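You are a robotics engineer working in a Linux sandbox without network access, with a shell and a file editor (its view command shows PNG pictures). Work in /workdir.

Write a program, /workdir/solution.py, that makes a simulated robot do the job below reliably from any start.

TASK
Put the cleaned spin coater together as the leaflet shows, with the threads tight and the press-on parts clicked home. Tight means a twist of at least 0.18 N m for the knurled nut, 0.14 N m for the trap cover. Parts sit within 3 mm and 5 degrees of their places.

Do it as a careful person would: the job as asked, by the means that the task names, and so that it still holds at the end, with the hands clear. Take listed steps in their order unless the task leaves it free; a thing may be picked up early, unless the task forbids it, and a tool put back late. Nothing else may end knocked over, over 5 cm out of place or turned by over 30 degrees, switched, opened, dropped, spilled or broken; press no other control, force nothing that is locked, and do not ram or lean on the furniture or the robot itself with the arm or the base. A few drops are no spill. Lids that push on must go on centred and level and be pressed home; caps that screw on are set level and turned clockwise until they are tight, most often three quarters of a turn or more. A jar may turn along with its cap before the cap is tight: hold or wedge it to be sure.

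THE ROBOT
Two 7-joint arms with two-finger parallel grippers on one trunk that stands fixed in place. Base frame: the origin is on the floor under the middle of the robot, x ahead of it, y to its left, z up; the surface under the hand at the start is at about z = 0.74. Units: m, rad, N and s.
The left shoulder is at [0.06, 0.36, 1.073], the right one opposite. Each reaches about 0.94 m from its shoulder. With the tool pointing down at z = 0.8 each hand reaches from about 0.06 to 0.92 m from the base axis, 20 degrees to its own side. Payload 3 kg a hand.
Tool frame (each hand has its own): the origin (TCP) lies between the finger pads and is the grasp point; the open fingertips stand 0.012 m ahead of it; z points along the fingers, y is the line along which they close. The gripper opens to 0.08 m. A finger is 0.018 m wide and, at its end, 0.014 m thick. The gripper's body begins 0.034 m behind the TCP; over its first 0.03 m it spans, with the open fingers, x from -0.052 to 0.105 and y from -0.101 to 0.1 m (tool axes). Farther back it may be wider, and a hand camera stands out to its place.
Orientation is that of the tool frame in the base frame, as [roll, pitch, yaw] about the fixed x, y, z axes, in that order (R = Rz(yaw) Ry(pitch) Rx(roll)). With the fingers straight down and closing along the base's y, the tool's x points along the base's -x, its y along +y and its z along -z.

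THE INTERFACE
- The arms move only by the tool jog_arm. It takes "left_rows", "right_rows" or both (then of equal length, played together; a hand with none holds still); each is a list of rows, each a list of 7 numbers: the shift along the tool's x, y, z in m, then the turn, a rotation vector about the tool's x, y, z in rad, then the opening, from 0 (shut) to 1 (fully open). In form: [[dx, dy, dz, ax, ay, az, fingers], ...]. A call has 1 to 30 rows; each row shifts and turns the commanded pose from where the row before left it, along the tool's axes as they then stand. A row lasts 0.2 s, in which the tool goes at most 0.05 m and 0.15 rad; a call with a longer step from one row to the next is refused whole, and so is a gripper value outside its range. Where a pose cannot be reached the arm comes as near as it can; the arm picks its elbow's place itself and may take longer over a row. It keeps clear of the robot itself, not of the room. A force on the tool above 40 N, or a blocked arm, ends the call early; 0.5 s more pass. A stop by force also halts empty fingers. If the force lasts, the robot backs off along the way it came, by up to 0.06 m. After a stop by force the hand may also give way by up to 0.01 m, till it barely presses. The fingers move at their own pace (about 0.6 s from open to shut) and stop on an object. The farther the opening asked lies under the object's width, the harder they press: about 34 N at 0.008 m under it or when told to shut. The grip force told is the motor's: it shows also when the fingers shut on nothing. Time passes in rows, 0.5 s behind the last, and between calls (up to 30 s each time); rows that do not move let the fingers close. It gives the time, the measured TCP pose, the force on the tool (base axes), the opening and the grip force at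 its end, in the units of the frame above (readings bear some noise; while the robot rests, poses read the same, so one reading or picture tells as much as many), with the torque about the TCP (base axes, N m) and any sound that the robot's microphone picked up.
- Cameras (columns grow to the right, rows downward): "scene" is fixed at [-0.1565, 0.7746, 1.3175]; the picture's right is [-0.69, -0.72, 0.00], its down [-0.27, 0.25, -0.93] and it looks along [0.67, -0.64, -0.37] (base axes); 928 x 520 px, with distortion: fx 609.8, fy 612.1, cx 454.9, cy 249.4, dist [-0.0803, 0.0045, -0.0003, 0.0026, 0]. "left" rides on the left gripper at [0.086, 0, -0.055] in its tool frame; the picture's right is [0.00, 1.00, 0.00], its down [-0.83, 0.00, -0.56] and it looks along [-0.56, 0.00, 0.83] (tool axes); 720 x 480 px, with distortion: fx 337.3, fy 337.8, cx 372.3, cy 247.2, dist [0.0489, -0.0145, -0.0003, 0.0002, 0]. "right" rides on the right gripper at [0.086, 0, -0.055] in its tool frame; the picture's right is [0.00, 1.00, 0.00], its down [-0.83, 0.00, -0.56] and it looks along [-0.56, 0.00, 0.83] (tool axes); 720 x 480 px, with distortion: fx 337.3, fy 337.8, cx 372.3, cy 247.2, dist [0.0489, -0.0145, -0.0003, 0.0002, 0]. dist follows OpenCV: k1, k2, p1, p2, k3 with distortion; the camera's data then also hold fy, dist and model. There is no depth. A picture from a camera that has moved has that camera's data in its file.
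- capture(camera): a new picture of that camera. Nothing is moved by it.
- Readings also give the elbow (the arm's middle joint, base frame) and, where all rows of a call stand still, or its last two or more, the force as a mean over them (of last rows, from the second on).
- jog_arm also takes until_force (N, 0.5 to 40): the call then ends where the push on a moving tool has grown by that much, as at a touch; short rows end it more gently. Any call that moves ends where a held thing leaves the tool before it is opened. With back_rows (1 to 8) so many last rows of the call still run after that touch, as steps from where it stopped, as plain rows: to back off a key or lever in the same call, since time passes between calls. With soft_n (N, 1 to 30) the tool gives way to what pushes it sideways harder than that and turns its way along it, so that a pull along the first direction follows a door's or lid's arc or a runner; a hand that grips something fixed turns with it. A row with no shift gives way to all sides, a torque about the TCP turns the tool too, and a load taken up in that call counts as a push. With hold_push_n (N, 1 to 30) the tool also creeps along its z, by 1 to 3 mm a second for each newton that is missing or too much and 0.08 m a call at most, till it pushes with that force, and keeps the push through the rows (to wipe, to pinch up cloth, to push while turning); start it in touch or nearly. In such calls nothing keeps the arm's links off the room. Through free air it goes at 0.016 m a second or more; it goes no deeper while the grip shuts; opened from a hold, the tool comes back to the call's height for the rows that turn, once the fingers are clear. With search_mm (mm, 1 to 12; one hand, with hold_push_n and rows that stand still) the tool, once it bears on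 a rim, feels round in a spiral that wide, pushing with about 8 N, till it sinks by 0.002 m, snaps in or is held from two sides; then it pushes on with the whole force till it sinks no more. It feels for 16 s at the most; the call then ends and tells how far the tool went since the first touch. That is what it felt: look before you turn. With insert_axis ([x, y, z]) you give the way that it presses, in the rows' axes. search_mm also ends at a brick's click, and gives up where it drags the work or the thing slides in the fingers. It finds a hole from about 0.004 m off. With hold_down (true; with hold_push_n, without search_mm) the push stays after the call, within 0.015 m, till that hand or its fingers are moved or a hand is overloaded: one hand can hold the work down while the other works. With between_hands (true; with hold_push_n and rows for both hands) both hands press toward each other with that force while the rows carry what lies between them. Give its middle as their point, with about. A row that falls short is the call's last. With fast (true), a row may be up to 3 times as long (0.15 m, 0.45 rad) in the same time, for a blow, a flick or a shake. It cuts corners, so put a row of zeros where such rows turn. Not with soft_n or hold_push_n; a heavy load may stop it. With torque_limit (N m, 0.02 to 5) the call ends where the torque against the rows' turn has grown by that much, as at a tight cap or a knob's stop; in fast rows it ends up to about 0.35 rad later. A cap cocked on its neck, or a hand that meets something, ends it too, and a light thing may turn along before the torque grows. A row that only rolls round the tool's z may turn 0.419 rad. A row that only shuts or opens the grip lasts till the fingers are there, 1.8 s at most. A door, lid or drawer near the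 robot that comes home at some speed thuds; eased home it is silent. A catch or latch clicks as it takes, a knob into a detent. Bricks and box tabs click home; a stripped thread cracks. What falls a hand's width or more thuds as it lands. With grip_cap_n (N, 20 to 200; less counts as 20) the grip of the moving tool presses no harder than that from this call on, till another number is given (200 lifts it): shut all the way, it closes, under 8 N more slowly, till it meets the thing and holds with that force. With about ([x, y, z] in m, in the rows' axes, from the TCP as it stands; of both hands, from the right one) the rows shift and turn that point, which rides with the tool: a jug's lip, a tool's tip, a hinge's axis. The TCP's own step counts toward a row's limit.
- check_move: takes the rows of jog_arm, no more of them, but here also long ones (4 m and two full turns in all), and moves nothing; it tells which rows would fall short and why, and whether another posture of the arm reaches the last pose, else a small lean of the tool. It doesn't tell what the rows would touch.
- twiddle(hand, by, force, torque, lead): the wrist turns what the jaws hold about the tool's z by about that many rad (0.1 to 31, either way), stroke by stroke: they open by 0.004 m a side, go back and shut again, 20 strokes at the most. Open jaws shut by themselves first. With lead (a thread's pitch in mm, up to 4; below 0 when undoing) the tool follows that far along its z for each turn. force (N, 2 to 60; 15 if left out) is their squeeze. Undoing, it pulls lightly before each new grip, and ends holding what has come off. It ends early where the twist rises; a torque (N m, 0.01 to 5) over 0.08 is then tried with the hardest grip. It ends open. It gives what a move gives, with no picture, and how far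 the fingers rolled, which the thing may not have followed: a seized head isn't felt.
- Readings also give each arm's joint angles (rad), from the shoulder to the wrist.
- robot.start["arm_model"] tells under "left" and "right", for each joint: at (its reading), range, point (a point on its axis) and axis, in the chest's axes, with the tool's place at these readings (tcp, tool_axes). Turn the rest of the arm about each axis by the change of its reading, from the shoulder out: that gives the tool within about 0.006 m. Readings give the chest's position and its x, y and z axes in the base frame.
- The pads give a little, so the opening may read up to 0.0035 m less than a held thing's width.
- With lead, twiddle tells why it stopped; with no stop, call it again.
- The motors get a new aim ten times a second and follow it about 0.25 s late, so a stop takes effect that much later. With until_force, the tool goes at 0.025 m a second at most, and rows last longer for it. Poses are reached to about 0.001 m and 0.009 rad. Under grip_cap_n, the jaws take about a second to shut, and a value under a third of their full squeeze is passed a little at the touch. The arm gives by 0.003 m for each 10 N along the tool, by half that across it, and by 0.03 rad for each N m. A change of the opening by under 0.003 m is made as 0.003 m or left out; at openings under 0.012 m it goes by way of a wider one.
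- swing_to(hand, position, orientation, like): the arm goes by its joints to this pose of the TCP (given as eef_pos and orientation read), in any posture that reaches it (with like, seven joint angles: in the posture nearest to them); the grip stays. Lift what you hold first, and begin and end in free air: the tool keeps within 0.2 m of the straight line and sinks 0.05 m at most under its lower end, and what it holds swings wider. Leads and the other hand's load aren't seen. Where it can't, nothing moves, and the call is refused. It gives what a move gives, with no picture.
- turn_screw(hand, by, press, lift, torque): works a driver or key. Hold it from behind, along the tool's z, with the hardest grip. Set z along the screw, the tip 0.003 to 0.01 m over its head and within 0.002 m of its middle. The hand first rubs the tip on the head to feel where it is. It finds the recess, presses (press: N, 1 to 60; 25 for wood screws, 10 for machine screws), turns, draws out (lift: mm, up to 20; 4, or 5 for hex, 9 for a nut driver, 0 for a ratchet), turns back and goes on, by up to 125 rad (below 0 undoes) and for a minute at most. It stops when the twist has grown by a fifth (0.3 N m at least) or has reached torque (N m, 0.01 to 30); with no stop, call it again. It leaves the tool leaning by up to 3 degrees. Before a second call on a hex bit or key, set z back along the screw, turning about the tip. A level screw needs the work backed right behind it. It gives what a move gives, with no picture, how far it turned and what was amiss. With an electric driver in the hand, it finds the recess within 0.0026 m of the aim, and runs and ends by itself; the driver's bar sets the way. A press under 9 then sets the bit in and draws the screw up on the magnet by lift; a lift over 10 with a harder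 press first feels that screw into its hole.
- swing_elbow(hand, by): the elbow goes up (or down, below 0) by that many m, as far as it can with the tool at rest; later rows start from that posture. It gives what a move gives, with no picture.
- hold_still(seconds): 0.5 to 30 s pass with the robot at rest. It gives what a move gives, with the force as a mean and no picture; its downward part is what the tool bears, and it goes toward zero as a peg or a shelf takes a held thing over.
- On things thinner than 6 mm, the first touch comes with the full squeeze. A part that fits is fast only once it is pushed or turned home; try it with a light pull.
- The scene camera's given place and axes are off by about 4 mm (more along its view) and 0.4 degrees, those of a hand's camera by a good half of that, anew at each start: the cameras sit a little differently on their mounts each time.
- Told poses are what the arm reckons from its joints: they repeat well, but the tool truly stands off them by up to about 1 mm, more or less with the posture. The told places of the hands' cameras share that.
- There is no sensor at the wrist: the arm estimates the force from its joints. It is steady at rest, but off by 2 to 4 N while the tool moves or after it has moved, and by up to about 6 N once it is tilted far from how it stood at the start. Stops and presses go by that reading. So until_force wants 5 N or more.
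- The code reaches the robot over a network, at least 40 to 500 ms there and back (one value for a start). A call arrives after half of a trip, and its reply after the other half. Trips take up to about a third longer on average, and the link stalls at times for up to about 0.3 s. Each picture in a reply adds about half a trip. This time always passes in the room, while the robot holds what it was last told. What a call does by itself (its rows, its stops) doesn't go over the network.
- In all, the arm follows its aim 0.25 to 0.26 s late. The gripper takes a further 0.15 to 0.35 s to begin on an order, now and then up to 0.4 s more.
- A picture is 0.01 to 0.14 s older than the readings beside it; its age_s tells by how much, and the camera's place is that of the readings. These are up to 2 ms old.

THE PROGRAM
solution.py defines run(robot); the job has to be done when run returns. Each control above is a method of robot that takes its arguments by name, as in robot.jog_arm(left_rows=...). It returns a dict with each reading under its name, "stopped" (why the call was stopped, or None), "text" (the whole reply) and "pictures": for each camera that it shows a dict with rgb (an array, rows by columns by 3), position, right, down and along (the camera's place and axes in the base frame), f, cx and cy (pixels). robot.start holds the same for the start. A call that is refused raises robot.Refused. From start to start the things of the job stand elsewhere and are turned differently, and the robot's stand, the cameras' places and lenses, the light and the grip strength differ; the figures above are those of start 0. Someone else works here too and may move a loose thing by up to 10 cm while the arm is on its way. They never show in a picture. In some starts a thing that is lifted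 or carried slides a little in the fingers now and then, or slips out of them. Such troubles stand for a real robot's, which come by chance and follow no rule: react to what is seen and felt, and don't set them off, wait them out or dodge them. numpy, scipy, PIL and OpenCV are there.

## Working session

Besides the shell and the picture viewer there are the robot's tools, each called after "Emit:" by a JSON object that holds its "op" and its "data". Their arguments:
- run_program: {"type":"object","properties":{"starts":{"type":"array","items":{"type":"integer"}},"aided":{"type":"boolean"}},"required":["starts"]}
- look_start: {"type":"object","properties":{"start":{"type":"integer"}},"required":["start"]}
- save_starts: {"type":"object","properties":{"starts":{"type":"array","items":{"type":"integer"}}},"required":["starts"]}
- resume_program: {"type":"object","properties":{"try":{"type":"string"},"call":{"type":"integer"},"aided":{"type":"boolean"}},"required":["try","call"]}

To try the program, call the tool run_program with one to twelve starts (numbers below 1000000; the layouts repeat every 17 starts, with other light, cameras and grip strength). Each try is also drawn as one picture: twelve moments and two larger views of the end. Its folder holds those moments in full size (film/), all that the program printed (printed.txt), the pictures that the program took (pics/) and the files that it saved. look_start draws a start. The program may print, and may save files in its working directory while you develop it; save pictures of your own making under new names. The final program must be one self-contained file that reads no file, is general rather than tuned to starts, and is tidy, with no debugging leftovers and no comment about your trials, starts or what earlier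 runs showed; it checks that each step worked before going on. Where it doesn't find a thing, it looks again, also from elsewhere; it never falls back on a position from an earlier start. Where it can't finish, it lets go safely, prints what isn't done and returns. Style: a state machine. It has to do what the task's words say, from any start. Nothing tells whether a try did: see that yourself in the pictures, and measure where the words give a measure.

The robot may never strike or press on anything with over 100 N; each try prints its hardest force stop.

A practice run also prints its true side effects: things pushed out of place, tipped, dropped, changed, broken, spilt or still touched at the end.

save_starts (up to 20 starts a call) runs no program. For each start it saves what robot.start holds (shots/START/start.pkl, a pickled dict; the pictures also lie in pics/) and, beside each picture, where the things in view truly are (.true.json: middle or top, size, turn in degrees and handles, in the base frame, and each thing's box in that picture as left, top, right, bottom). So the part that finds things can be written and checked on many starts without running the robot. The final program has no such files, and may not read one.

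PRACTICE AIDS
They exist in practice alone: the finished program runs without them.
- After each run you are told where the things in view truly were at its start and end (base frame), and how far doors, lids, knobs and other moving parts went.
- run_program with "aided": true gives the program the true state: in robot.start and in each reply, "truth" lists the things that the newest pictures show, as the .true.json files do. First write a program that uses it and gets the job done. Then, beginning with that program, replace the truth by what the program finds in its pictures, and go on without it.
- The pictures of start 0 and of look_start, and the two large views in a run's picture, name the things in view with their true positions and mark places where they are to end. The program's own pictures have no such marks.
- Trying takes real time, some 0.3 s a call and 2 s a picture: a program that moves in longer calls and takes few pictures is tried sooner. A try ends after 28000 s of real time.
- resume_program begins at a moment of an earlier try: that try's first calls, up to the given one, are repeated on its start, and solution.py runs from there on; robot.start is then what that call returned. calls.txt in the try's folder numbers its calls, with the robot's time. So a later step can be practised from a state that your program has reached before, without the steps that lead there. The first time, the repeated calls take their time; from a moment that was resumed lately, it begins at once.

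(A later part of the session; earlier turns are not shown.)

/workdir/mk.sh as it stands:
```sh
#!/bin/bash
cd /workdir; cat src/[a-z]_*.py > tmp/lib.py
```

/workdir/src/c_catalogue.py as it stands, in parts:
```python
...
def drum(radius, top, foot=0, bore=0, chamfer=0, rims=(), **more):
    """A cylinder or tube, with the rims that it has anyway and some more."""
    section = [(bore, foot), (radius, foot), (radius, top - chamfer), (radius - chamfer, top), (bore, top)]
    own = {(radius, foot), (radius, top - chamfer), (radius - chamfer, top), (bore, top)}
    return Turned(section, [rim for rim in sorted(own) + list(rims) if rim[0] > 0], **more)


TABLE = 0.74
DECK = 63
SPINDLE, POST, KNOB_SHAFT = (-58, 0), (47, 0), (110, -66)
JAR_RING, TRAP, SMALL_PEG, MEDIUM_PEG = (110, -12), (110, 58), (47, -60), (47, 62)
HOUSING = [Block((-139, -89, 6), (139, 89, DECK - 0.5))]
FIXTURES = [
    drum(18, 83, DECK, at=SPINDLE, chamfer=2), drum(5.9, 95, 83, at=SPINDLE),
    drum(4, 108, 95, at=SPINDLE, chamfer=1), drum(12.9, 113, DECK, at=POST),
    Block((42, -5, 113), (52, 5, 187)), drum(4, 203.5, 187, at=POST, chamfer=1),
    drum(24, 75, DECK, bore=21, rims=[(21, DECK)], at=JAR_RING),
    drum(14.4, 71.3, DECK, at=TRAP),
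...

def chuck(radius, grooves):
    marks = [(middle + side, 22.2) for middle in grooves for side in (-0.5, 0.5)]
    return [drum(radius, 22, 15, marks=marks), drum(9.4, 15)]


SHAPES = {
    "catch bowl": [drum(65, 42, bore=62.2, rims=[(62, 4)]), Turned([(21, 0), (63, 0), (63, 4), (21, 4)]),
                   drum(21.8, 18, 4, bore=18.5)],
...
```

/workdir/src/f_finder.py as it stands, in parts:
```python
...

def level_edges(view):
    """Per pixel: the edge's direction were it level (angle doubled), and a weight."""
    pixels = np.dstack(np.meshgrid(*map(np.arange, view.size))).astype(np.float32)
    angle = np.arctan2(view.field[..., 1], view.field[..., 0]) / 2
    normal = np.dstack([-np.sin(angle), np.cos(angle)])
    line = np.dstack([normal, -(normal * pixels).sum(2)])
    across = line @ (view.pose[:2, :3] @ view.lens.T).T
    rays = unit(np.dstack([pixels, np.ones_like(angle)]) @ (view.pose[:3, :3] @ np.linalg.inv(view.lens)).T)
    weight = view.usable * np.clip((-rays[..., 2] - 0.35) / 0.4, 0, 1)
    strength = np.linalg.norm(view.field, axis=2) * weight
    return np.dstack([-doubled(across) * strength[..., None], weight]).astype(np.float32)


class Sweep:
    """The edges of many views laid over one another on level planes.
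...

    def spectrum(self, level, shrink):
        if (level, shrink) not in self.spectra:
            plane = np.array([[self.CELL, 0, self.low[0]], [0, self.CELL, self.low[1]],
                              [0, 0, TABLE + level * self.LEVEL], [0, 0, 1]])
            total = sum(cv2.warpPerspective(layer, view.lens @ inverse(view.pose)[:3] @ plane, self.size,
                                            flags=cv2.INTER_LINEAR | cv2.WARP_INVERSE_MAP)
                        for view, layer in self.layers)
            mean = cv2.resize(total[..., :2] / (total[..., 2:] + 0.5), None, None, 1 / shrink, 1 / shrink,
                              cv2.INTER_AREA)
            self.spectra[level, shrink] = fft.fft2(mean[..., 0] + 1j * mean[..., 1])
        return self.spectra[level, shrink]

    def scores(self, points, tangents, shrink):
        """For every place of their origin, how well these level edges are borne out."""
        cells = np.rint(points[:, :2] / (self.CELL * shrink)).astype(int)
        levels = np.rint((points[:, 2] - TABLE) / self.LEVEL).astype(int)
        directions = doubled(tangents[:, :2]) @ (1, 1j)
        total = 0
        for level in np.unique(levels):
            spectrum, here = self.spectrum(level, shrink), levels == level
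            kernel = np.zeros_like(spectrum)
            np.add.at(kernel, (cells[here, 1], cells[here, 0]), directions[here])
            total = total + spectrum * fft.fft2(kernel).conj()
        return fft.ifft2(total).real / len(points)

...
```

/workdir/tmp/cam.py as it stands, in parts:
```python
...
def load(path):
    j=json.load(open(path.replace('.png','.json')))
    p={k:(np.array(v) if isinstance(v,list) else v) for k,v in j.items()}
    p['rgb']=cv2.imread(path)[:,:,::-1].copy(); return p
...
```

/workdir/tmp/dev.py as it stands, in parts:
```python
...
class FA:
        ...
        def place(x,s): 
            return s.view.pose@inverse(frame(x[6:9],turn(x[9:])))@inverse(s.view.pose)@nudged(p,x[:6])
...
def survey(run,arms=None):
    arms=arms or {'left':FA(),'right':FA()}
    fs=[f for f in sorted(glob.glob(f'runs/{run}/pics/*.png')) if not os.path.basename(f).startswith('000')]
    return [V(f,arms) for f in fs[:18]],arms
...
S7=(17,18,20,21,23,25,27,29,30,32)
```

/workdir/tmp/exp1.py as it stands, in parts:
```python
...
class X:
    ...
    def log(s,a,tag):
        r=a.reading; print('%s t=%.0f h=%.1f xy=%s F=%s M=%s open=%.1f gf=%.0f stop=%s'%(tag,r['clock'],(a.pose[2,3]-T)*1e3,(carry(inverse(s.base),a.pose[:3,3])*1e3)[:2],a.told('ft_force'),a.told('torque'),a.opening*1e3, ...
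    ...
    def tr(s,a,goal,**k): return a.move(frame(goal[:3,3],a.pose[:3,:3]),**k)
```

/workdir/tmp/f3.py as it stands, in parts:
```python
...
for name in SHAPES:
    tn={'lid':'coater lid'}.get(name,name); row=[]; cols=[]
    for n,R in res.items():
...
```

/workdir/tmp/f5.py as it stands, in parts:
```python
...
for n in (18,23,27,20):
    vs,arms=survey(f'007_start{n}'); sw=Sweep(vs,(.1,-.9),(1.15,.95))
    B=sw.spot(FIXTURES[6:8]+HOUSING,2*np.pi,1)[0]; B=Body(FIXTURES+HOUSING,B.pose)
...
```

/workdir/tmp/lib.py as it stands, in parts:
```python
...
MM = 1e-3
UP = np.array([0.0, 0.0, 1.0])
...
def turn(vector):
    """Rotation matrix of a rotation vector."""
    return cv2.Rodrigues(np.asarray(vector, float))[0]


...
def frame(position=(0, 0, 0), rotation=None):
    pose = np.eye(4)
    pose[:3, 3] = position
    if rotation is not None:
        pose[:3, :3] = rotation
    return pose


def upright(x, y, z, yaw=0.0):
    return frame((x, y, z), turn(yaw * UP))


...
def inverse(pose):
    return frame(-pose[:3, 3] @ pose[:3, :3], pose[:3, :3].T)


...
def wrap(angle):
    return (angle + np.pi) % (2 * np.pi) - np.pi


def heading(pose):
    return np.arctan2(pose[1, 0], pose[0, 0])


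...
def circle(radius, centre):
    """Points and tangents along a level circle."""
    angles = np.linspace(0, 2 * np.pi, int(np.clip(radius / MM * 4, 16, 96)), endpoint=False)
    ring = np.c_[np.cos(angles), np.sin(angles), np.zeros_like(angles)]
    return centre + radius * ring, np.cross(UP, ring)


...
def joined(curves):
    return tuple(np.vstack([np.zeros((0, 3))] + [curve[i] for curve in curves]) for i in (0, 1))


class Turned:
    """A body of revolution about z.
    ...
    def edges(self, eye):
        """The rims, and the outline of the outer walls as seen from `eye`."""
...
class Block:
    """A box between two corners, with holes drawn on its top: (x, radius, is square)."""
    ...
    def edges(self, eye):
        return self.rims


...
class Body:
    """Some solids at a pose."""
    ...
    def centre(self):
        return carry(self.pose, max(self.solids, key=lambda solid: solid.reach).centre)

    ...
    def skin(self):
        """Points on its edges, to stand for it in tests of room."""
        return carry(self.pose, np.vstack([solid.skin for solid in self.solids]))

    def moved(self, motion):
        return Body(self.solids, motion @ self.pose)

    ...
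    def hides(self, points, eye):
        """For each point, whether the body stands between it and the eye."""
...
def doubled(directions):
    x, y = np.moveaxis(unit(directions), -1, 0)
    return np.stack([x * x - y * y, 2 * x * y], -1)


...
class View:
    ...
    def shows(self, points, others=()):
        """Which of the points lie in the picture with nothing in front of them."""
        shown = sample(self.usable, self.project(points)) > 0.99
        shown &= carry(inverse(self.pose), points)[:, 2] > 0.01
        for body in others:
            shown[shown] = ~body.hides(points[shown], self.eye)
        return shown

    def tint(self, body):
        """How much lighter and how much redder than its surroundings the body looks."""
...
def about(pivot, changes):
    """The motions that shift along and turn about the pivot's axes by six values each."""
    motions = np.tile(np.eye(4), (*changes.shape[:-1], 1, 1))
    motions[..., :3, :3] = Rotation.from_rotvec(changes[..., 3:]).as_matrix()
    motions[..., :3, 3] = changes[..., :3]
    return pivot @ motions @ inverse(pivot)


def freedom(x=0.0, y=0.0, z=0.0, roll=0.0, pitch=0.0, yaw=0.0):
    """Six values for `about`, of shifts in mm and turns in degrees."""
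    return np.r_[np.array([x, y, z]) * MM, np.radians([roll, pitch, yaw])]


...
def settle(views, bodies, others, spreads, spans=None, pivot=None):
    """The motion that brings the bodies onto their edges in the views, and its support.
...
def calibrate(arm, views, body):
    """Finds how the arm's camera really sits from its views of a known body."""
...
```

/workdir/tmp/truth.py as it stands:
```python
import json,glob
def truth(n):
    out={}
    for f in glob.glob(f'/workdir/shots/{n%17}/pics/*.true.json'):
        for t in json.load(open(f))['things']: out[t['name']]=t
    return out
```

```bash
cd /workdir && python3 - <<'EOF'
s=open('src/c_catalogue.py').read()
head=s[:s.index('def chuck(')]
head=head.replace('''TABLE = 0.74
DECK''','''def chuck(radius, grooves):
    marks = [(middle + side, 22.2) for middle in grooves for side in (-0.5, 0.5)]
    return [drum(radius, 22, 15, marks=marks), drum(9.4, 15)]


TABLE = 0.74
DECK''')
tail='''LEAFLET = [Block((0, -210, 0), (1, 210, 312), lean=np.radians(29))]
BESIDE_LEAFLET = [Block((0, low, 0), (1, low + 100, 1)) for low in (-320, 220)]
STAND = [Block((-54, -24, 0), (54, 24, 27))]
LINER_BOX = [Block((-90, -54.5, 0), (90, 54.5, 60))]


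@dataclass(eq=False)
class Part:
    """A part, where it belongs and how it is handled."""

    name: str
    solids: list
    tint: tuple           # how much lighter and redder than the table it looks
    place: tuple          # in the base's frame
    mouth: float          # height of its foot over the table as it meets what takes it
    seat: float           # the same when it is home
    grips: tuple          # heights over its foot at which the fingers may take it
    width: float          # between the fingers
    host: str = None      # the part that takes it, if not the base
    rests: float = None   # height of its foot before it is pressed or screwed home
    wall: tuple = None    # radius, height and thickness of a wall that may be pinched
    clicks: bool = False
    pitch: float = 0.0
    tight: float = 0.0    # N m
    offsets: tuple = ()   # places along a bar at which it may be taken

    @property
    def radius(self):
        return np.linalg.norm(Body(self.solids, np.eye(4)).skin[:, :2], axis=1).max()


PARTS = {part.name: part for part in [
    Part("catch bowl",
         [drum(65, 42, bore=62.2, rims=[(62, 4)]), Turned([(21, 0), (63, 0), (63, 4), (21, 4)]),
          drum(21.8, 18, 4, bore=18.5)],
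         (0.34, 0.05), SPINDLE, 83, 62, (19,), 43.6, wall=(63.6, 40, 2.8)),
    Part("spindle guard", [drum(26, 12, bore=6.5, chamfer=2)],
         (0.75, -0.15), SPINDLE, 108, 75.3, (14,), 52),
    Part("large chuck", chuck(25, (7.5, 14.9, 21.2)),
         (-0.6, 0.04), SPINDLE, 108, 95.6, (22,), 50, rests=97.3, clicks=True),
    Part("fragment adapter", [drum(28.8, 10, bore=2.5, marks=[(4.3, 10.7), (5.9, 10.7)])],
         (0.6, -0.07), SPINDLE, 118, 114.5, (13.5,), 57.6, host="large chuck"),
    Part("splash ring",
         [Turned([(58, 0), (61.5, 0), (61.5, 7), (67, 7), (67, 10), (62, 10), (45.5, 26), (45.5, 39),
                  (42, 39), (42, 23), (58, 7)], [(67, 7), (67, 10), (45.5, 26), (45.5, 39), (42, 38.5)])],
         (0.1, 0.02), SPINDLE, 104, 97.8, (), 0, host="catch bowl", wall=(43.75, 39.5, 3.5)),
    Part("lid",
         [drum(46.9, 9.5, 6, bore=8), Turned([(38, 0), (41.5, 0), (41.5, 6), (38, 6)]),
          drum(15, 26.5, 10, bore=8)],
         (-0.84, 0.1), SPINDLE, 137, 131, (24,), 30, host="splash ring"),
    Part("speed knob", [drum(11.7, 17.6)],
         (-0.43, 0.94), KNOB_SHAFT, 77, 64.5, (16, 20), 23.4, rests=65.8, clicks=True),
    Part("waste jar",
         [Turned([(0, 0), (19, 0), (20, 1), (20, 34), (14, 40), (14, 50), (0, 50)],
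                 [(19.3, 0), (20, 15.3), (20, 29), (20, 34), (14, 50)])],
         (-0.47, 0.5), JAR_RING, 75, 62.8, (32, 36), 40),
    Part("bronze element", [drum(9, 24, bore=3.4)],
         (-0.7, 0.35), TRAP, 86, 71, (20, 25), 18),
    Part("vent cap", [drum(18, 12), drum(3, 18, 12)],
         (0.7, -0.1), JAR_RING, 113, 104.5, (13.5,), 36, host="waste jar", rests=105.7, clicks=True),
    Part("trap cover", [drum(18.5, 42)],
         (0.55, -0.09), TRAP, 95, 63, (38,), 37, rests=67.7, pitch=1.5, tight=0.14),
    Part("small chuck", [drum(7.5, 22, marks=[(r, 22.2) for r in (1.7, 2.7, 4, 5, 5.9)])],
         (-0.6, 0.02), SMALL_PEG, 75, 63, (21, 26), 15),
    Part("medium chuck", chuck(16, (4.8, 9.55, 13.55)),
         (-0.3, 0.0), MEDIUM_PEG, 75, 63, (22, 26), 32),
    Part("post sleeve", [drum(12.5, 58, bore=7.8)],
         (-0.4, -0.02), POST, 203.5, 113, (60,), 25),
    Part("dispense arm", [Block((-119, -14, 0), (14, 14, 16), [(0, 5.3, True), (-105, 4.3, False)])],
         (-1.4, 0.13), POST, 203.5, 171, (14,), 28, offsets=(-24, -8, -44, -64, -84, -104)),
    Part("knurled nut", [drum(13.3, 16, 7.5, bore=4), drum(9, 7.5, bore=4)],
         (0.3, 0.18), POST, 203.5, 187, (14,), 26.6, rests=194.7, pitch=1.25, tight=0.18),
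    Part("syringe filter", [drum(3.7, 27), drum(15.1, 34, 27), drum(7.1, 44, 35, bore=3.4)],
         (0.48, 0.02), SPINDLE, 187, 161, (36,), 30, host="dispense arm"),
    Part("resist syringe",
         [Turned([(0, 0), (2.7, 0), (2.7, 8), (11, 12), (11, 73.6), (0, 73.6)],
                 [(2.7, 0), (11, 12), (11, 73.6)],
                 [(11, h + side) for h in (23.5, 33.5, 43.5, 53.5) for side in (-0.4, 0.4)])],
         (-0.46, 0.6), SPINDLE, 205, 197, (45, 58, 32), 22, host="syringe filter", rests=199, clicks=True),
    Part("syringe head", [drum(14.5, 14.7), drum(3, 22.2, 15.5)],
         (-0.55, 0.08), SPINDLE, 271, 263, (13.5,), 29, host="resist syringe", rests=269, clicks=True)]}
'''
open('src/c_catalogue.py','w').write(head+tail)

s=open('src/f_finder.py').read()
s=s.replace('''def level_edges(view):
    """Per pixel: the edge's direction were it level (angle doubled), and a weight."""''','''def level_edges(view):
    """Per pixel, weighted: the edge's direction were it level (angle doubled), redness and 1."""''')
s=s.replace('''    return np.dstack([-doubled(across) * strength[..., None], weight]).astype(np.float32)
''','''    red, green, _ = np.log(np.maximum(view.image, 0) + 4).transpose(2, 0, 1)
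    redness = red - green - np.median((red - green)[view.usable > 0])
    return np.dstack([-doubled(across) * strength[..., None], redness * weight, weight]).astype(np.float32)
''')
old=s[s.index('    def spectrum('):s.index('    def scores(')]
s=s.replace(old,'''    def plane(self, height):
        """The mean of the views' layers on the plane at this height over the table."""
        to_room = np.array([[self.CELL, 0, self.low[0]], [0, self.CELL, self.low[1]],
                            [0, 0, TABLE + height], [0, 0, 1]])
        total = sum(cv2.warpPerspective(layer, view.lens @ inverse(view.pose)[:3] @ to_room, self.size,
                                        flags=cv2.INTER_LINEAR | cv2.WARP_INVERSE_MAP)
                    for view, layer in self.layers)
        return total[..., :3] / (total[..., 3:] + 0.5)

    def spectrum(self, level, shrink):
        if (level, shrink) not in self.spectra:
            mean = cv2.resize(self.plane(level * self.LEVEL), None, None, 1 / shrink, 1 / shrink,
                              cv2.INTER_AREA)
            self.spectra[level, shrink] = fft.fft2(mean[..., 0] + 1j * mean[..., 1])
        return self.spectra[level, shrink]

''')
old=s[s.index('    def scores('):]
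s=s.replace(old,'''    def scores(self, points, tangents, weights, shrink):
        """For every place of their origin, how well these level edges are borne out."""
        cells = np.rint(points[:, :2] / (self.CELL * shrink)).astype(int)
        levels = np.rint(points[:, 2] / self.LEVEL).astype(int)
        directions = weights * (doubled(tangents[:, :2]) @ (1, 1j))
        total = 0
        for level in np.unique(levels):
            spectrum, here = self.spectrum(level, shrink), levels == level
            kernel = np.zeros_like(spectrum)
            np.add.at(kernel, (cells[here, 1], cells[here, 0]), directions[here])
            total = total + spectrum * fft.fft2(kernel).conj()
        return fft.ifft2(total).real

    def spot(self, solids, sweep_angle=0.0, count=8, absent=()):
        """The likeliest places of solids that stand on the table, turned within `sweep_angle`.

        The edges of the solids in `absent` count against a place.
        """
        body, eye = Body(solids, np.eye(4)), 100 * UP
        points, tangents = body.edges(eye)
        keep = (np.abs(tangents[:, 2]) < 0.3) & ~body.hides(points, eye)
        unwanted = Body(absent, np.eye(4)).edges(eye)
        weights = np.r_[np.ones(keep.sum()), np.full(len(unwanted[0]), -0.2)]
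        points, tangents = joined([(points[keep], tangents[keep]), unwanted])
        radius = np.linalg.norm(points[:, :2], axis=1).max()
        shrink = 1 if not sweep_angle else 2 if radius < 0.125 else 4
        cell = self.CELL * shrink
        best, best_yaw = -np.inf, 0.0
        for yaw in np.arange(0, sweep_angle + 1e-6, 1.5 * cell / radius):
            spin = turn(yaw * UP).T
            score = self.scores(points @ spin, tangents @ spin, weights, shrink)
            best, best_yaw = np.maximum(score, best), np.where(score > best, yaw, best_yaw)
        found = []
        for _ in range(count):
            row, column = np.unravel_index(best.argmax(), best.shape)
            x, y = self.low + cell * np.array([column, row]) + (cell - self.CELL) / 2
            found.append(Body(solids, upright(x, y, TABLE, best_yaw[row, column])))
            cv2.circle(best, (int(column), int(row)), int(max(radius / 3, 12 * MM) / cell), 0, -1)
        return found

    def amber_rods(self, solids):
        """Places at which the solids may lie on their side, told by a long reddish patch."""
        radius = solids[0].section[:, 0].max()
        amber = (self.plane(radius)[..., 2] > 0.3).astype(np.uint8)
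        found = []
        for outline in cv2.findContours(amber, cv2.RETR_EXTERNAL, cv2.CHAIN_APPROX_NONE)[0]:
            middle, sides, angle = cv2.minAreaRect(outline)
            if 50 * MM < max(sides) * self.CELL < 90 * MM and 14 * MM < min(sides) * self.CELL < 40 * MM:
                yaw = np.radians(angle + 90 * (sides[1] > sides[0]))
                pose = upright(*(self.low + self.CELL * np.array(middle)), TABLE + radius, yaw)
                found.append(Body(solids, pose @ frame(rotation=turn((0, np.pi / 2, 0)))
                                  @ frame(-solids[0].centre)))
        return found


def either_way(bodies):
    """The bodies, and each of them turned end for end."""
    return [turned for body in bodies
            for turned in (body, body.moved(about(frame(body.centre), freedom(yaw=180))))]


def examine(views, body, others, long=False, most=5):
    """The body fitted to the nearest views that show it, its support, and those views."""
    views = sorted((view for view in views if view.shows(body.skin, others).mean() > 0.4),
                   key=lambda view: np.linalg.norm(view.eye - body.centre))[:most]
    motion, share = settle(views, [body], others, freedom(3, 3, yaw=2 * long),
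                           freedom(5, 5, yaw=3) if long else None)
    return body.moved(motion), share, views


def likeliest(views, bodies, others, least, most=6):
    """Of some guesses the one that the views bear out best, if that is well enough."""
    body, share, _ = max((examine(views, body, others, True, most) for body in bodies),
                         key=lambda found: found[1])
    return body if share > least else None


def find_base(views, sweep):
    guesses = sweep.spot(HOUSING + [solid for solid in FIXTURES if solid.reach > 15 * MM], 2 * np.pi, 3)
    return likeliest(views, [Body(HOUSING + FIXTURES, guess.pose) for guess in guesses], [], 0.3)


def find_surroundings(views, sweep, base):
    """The things on the table that are no parts of the coater."""
    found = [likeliest(views, either_way(sweep.spot(LEAFLET, 2 * np.pi, 5, BESIDE_LEAFLET)), [base], 0.45, 18),
             likeliest(views, sweep.spot(STAND, np.pi, 4), [base], 0.5),
             likeliest(views, sweep.spot(LINER_BOX, np.pi, 4), [base], 0.5)]
    return [body for body in found if body is not None]


def find_parts(views, sweep, parts, others):
    """Gives each part the free place that suits its shape and colour best, large ones first."""
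    offers = []
    for part in parts:
        if part.name == "resist syringe":
            guesses = either_way(sweep.amber_rods(part.solids))
        elif part.offsets:
            guesses = either_way(sweep.spot(part.solids, 2 * np.pi, 4))
        else:
            guesses = sweep.spot(part.solids, count=12)
        for guess in guesses:
            body, share, seen = examine(views, guess, others, bool(part.offsets) or lies(guess))
            if share > 0.3:
                off = (np.median([view.tint(body) for view in seen], axis=0) - part.tint) / (0.45, 0.2)
                merit = share - min(0.1 * off @ off, 0.4)
                if merit > 0.3:
                    offers.append((merit + 0.25 * np.log(part.radius), part.name, body))
    found = {}
    for _, name, body in sorted(offers, key=lambda offer: -offer[0]):
        taken = [*others[:1], *found.values()]
        if name not in found and not any(overlap(body, other) for other in taken):
            found[name] = body
    return found


def lies(body):
    return abs(body.pose[2, 2]) < 0.5


def overlap(first, second):
    """Whether two bodies share ground, seen from above."""
    hulls = [cv2.convexHull(body.skin[:, :2].astype(np.float32) / MM) for body in (first, second)]
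    return cv2.intersectConvexConvex(*hulls)[0] > 20
''')
open('src/f_finder.py','w').write(s)
EOF
./mk.sh; cat > tmp/f6.py <<'EOF'
from dev import *
import sys
out={}
for run in (sys.argv[1:] or [f'007_start{n}' for n in S7]):
    n=int(run.split('start')[1]); t=time.time(); vs,arms=survey(run); sw=Sweep(vs,(.1,-.9),(1.15,.95)); B=find_base(vs,sw)
    for a in arms.values(): B,s=calibrate(a,[v for v in vs if v.arm is a],B)
    sw=Sweep(vs,(.1,-.9),(1.15,.95)); O=find_surroundings(vs,sw,B); t1=time.time()-t
    F=find_parts(vs,sw,PARTS.values(),[B]+O); tr=truth(n); bad=[]
    for k,p in PARTS.items():
        tn={'lid':'coater lid'}.get(k,k)
        if k not in F: bad.append(k+' MISSING')
        elif tn in tr:
            e=np.linalg.norm(F[k].centre[:2]-tr[tn]['centre'][:2])
            y=heading(F[k].pose) if p.offsets else np.arctan2(-F[k].pose[1,2],-F[k].pose[0,2]) if lies(F[k]) else None
            dy=0 if y is None else np.degrees(wrap(y-np.radians(tr[tn]['yaw'])))
            if e>.005 or abs(dy)>3: bad.append('%s %.0fmm %.0fdeg'%(k,e*1e3,dy))
    print(n,'%.0fs %.0fs'%(t1,time.time()-t),[(b.pose[:2,3].round(2).tolist(),round(np.degrees(heading(b.pose)))) for b in O],bad,flush=True)
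    out[n%17]=(B.pose,[(['L','S','B'][[LEAFLET,STAND,LINER_BOX].index(b.solids)],b.pose) for b in O],{k:b.pose for k,b in F.items()})
old=pickle.load(open('tmp/layouts.pkl','rb')) if os.path.exists('tmp/layouts.pkl') else {}
pickle.dump({**old,**out},open('tmp/layouts.pkl','wb'))
EOF
python3 tmp/f6.py
```

```text
17 12s 28s [([0.81, -0.31], 90), ([1.0, 0.48], 92)] []
18 12s 26s [([0.76, -0.06], 90), ([0.95, 0.73], 92)] []
20 11s 26s [([0.43, 0.14], -180), ([0.49, 0.21], 90), ([0.3, -0.58], 92)] []
21 12s 29s [([0.78, -0.17], 84), ([0.95, 0.58], 92)] []
23 13s 28s [([0.86, -0.11], 90), ([1.05, 0.68], 92)] []
25 13s 30s [([0.81, -0.31], 90), ([0.64, 0.04], 90)] []
27 13s 32s [([0.76, -0.21], 90), ([0.95, 0.58], 92)] []
29 17s 37s [([0.83, -0.09], 0), ([0.76, -0.16], 90), ([0.95, 0.63], 92)] ['knurled nut MISSING']
30 17s 38s [([0.76, -0.36], 90), ([0.95, 0.43], 92)] []
32 18s 40s [([0.76, -0.26], 90), ([0.95, 0.53], 92)] []
```

```bash
cd /workdir && python3 - <<'EOF'
s=open('src/f_finder.py').read()
s=s.replace('.mean() > 0.4),','.mean() > 0.2),')
s=s.replace('''    body, share, _ = max((examine(views, body, others, True, most) for body in bodies),
                         key=lambda found: found[1])
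    return body if share > least else None''','''    examined = [examine(views, body, others, True, most) for body in bodies
                if not any(overlap(body, other) for other in others)]
    body, share, _ = max(examined, key=lambda found: found[1], default=(None, 0, []))
    return body if share > least else None''').replace('sweep.spot(LINER_BOX, np.pi, 4)','sweep.spot(LINER_BOX, np.pi)')
open('src/f_finder.py','w').write(s)
EOF
./mk.sh; cat > tmp/f7.py <<'EOF'
from dev import *
for n in S7:
    vs,arms=survey(f'007_start{n}'); sw=Sweep(vs,(.1,-.9),(1.15,.95)); Bp,_,F=pickle.load(open('tmp/layouts.pkl','rb'))[n%17]; B=Body(HOUSING+FIXTURES,Bp)
    for a in arms.values(): B,s=calibrate(a,[v for v in vs if v.arm is a],B)
    r=[examine(vs,b,[B],True,18) for b in either_way(sw.spot(LEAFLET,2*np.pi,4,BESIDE_LEAFLET))]
    print(n,[('%.2f'%s,b.pose[:2,3].round(2).tolist(),len(w)) for b,s,w in r if s>.35],end=' ')
    for k in ('knurled nut','trap cover','fragment adapter'):
        p=F.get(k,None); p=upright(*truth(n)[k]['centre'][:2],T) if p is None else p
        b,s,w=examine(vs,Body(PARTS[k].solids,p),[B]); print('%.2f'%s,np.median([v.tint(b) for v in w],0),end=' ')
    print()
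EOF
python3 tmp/f7.py
```

```text
17 [('0.37', [0.87, -0.18], 15)] 0.70 [0.23 0.23] 0.68 [ 0.64 -0.1 ] 0.81 [ 0.62 -0.07] 
18 [('0.54', [0.83, 0.04], 15)] 0.67 [0.46 0.16] 0.65 [ 0.59 -0.04] 0.79 [ 0.7  -0.06] 
20 [('0.70', [0.43, 0.14], 5)] 0.65 [0.29 0.06] 0.68 [ 0.6  -0.16] 0.80 [ 0.56 -0.16] 
21 [] 0.68 [0.34 0.23] 0.66 [0.34 0.01] 0.78 [ 0.75 -0.08] 
23 [] 0.70 [0.25 0.16] 0.69 [ 0.54 -0.12] 0.79 [ 0.52 -0.03] 
25 [('0.36', [0.89, -0.26], 13)] 0.72 [0.28 0.19] 0.69 [ 0.66 -0.08] 0.82 [ 0.63 -0.2 ] 
27 [] 0.68 [0.37 0.22] 0.62 [ 0.71 -0.1 ] 0.78 [ 0.7  -0.07] 
29 [('0.71', [0.83, -0.09], 14)] 0.68 [ 0.52 -0.19] 0.63 [ 0.67 -0.1 ] 0.79 [ 0.68 -0.11] 
30 [] 0.72 [ 0.79 -0.19] 0.64 [ 0.21 -0.01] 0.76 [0.57 0.03] 
32 [] 0.66 [0.49 0.2 ] 0.64 [ 0.42 -0.01] 0.78 [ 0.68 -0.01] 
```

```bash
cd /workdir && python3 - <<'EOF'
s=open('src/f_finder.py').read()
s=s.replace('''    def scores(self, points, tangents, weights, shrink):
        """For every place of their origin, how well these level edges are borne out."""
''','''    def scores(self, edges, yaw, shrink):
        """For every place of their origin, how well these level edges are borne out."""
        points, tangents = (vectors @ turn(yaw * UP).T for vectors in edges)
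''').replace('directions = weights * (doubled(tangents[:, :2]) @ (1, 1j))','directions = doubled(tangents[:, :2]) @ (1, 1j) / len(points)')
s=s.replace('''        unwanted = Body(absent, np.eye(4)).edges(eye)
        weights = np.r_[np.ones(keep.sum()), np.full(len(unwanted[0]), -0.2)]
        points, tangents = joined([(points[keep], tangents[keep]), unwanted])
        radius = np.linalg.norm(points[:, :2], axis=1).max()
''','''        radius = np.linalg.norm(points[keep, :2], axis=1).max()
''').replace('''            spin = turn(yaw * UP).T
            score = self.scores(points @ spin, tangents @ spin, weights, shrink)
''','''            score = self.scores((points[keep], tangents[keep]), yaw, shrink)
            for solid in absent:
                score -= 0.3 * np.maximum(self.scores(solid.rims, yaw, shrink), 0)
''')
open('src/f_finder.py','w').write(s)
EOF
sed -i 's/(0.3, 0.18), POST/(0.4, 0.03), POST/' src/c_catalogue.py
./mk.sh; sed -i 's/^    for k in (.knurled.*/    for k in ():/' tmp/f7.py; python3 tmp/f7.py
```

```text
17 [('0.42', [0.82, -0.65], 7)] 
18 [] 
20 [('0.71', [0.43, 0.14], 5)] 
21 [('0.37', [0.83, -0.14], 14), ('0.36', [0.37, -0.55], 5)] 
23 [('0.35', [0.93, -0.04], 14)] 
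25 [] 
27 [('0.39', [0.83, -0.16], 14)] 
29 [('0.71', [0.83, -0.09], 14)] 
30 [] 
32 [] 
```

```bash
cd /workdir && python3 - <<'EOF'
s=open('src/f_finder.py').read()
old=s[s.index('def examine('):s.index('def find_parts(')]
s=s.replace(old,'''def examine(views, body, others, spans=None, most=5):
    """The body fitted to the nearest views that show it, its support, and those views."""
    views = sorted((view for view in views if view.shows(body.skin, others).mean() > 0.2),
                   key=lambda view: np.linalg.norm(view.eye - body.centre))[:most]
    motion, share = settle(views, [body], others, freedom(3, 3, yaw=0 if spans is None else 2), spans,
                           upright(*body.centre, heading(body.pose)))
    return body.moved(motion), share, views


def likeliest(views, bodies, others, least, spans=ROUGHLY, most=6):
    """Of some guesses the one that the views bear out best, if that is well enough."""
    examined = [examine(views, body, others, spans, most) for body in bodies
                if not any(overlap(body, other) for other in others)]
    body, share, _ = max(examined, key=lambda found: found[1], default=(None, 0, []))
    return body if share > least else None


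def find_base(views, sweep):
    guesses = sweep.spot(HOUSING + [solid for solid in FIXTURES if solid.reach > 15 * MM], 2 * np.pi, 3)
    return likeliest(views, [Body(HOUSING + FIXTURES, guess.pose) for guess in guesses], [], 0.3)


def find_surroundings(views, sweep, base):
    """The things on the table that are no parts of the coater."""
    sheets = [Body(LEAFLET, edge.pose @ upright(0, 0, 0, yaw)) for yaw in (0, np.pi)
              for edge in sweep.spot(LEAFLET_FOOT, np.pi, 3, BESIDE_LEAFLET)]
    found = [likeliest(views, sheets, [base], 0.45, freedom(5, 45, yaw=1), 12),
             likeliest(views, sweep.spot(STAND, np.pi, 4), [base], 0.5),
             likeliest(views, sweep.spot(LINER_BOX, np.pi), [base], 0.5)]
    return [body for body in found if body is not None]


''')
s=s.replace('''            body, share, seen = examine(views, guess, others, bool(part.offsets) or lies(guess))''','''            body, share, seen = examine(views, guess, others, ROUGHLY if part.offsets or lies(guess) else None)''')
s=s.replace('def level_edges(view):','ROUGHLY = freedom(5, 5, yaw=3)\n\n\ndef level_edges(view):').replace('score -= 0.3 *','score -= 0.6 *')
open('src/f_finder.py','w').write(s)
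s=open('src/c_catalogue.py').read()
s=s.replace('BESIDE_LEAFLET =','LEAFLET_FOOT = [Block((0, -210, 0), (1, 210, 1))]\nBESIDE_LEAFLET =')
open('src/c_catalogue.py','w').write(s)
EOF
./mk.sh; sed -i 's/^    r=\[examine.*/    r=[examine(vs,Body(LEAFLET,e.pose@upright(0,0,0,y)),[B],freedom(5,45,yaw=1),12) for e in sw.spot(LEAFLET_FOOT,np.pi,3,BESIDE_LEAFLET) for y in (0,np.pi)]/; s/if s>.35\]/]/' tmp/f7.py; python3 tmp/f7.py
```

```text
17 [('0.41', [0.86, -0.19], 12), ('0.66', [0.86, -0.18], 12), ('0.28', [0.8, -0.65], 7), ('0.42', [0.79, -0.65], 7), ('0.26', [0.84, -0.65], 7), ('0.35', [0.87, -0.65], 7)] 
18 [('0.76', [0.83, 0.05], 12), ('0.35', [0.83, 0.06], 12), ('0.32', [0.82, -0.4], 12), ('0.37', [0.83, -0.4], 11), ('0.29', [0.74, -0.4], 11), ('0.38', [0.74, -0.4], 11)] 
20 [('0.20', [0.43, 0.09], 8), ('0.70', [0.43, 0.14], 5), ('0.34', [0.78, 0.55], 7), ('0.38', [0.78, 0.55], 9), ('0.46', [1.05, -0.56], 8), ('0.35', [1.05, -0.56], 8)] 
21 [('0.69', [0.83, -0.14], 12), ('0.38', [0.83, -0.14], 12), ('0.29', [0.82, -0.55], 9), ('0.38', [0.83, -0.55], 9), ('0.38', [0.74, -0.55], 9), ('0.35', [0.74, -0.55], 8)] 
23 [('0.78', [0.92, -0.04], 12), ('0.38', [0.93, -0.05], 12), ('0.53', [1.14, 0.4], 9), ('0.41', [1.14, 0.38], 9), ('0.29', [0.88, -0.45], 10), ('0.39', [0.84, -0.45], 9)] 
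25 [('0.78', [0.88, -0.26], 12), ('0.37', [0.89, -0.26], 12), ('0.33', [0.84, -0.65], 6), ('0.38', [0.87, -0.65], 7), ('0.28', [0.77, -0.65], 7), ('0.43', [0.77, -0.65], 6)] 
27 [('0.72', [0.83, -0.17], 12), ('0.40', [0.83, -0.16], 12), ('0.29', [0.82, -0.55], 9), ('0.35', [0.83, -0.55], 9), ('0.31', [1.04, 0.24], 11), ('0.45', [1.04, 0.24], 11)] 
29 [('0.73', [0.83, -0.09], 12), ('0.38', [0.83, -0.09], 12), ('0.30', [0.84, -0.5], 10), ('0.38', [0.82, -0.5], 9), ('0.29', [0.74, -0.5], 9), ('0.36', [0.74, -0.5], 10)] 
30 [('0.35', [0.83, -0.32], 12), ('0.68', [0.82, -0.31], 12), ('0.27', [0.81, -0.7], 6), ('0.42', [0.83, -0.7], 6), ('0.50', [1.04, 0.1], 12), ('0.36', [1.04, 0.1], 12)] 
32 [('0.73', [0.82, -0.21], 12), ('0.33', [0.83, -0.2], 12), ('0.47', [0.83, -0.28], 12), ('0.29', [0.83, -0.28], 12), ('0.27', [0.75, -0.6], 8), ('0.37', [0.74, -0.6], 8)] 
```

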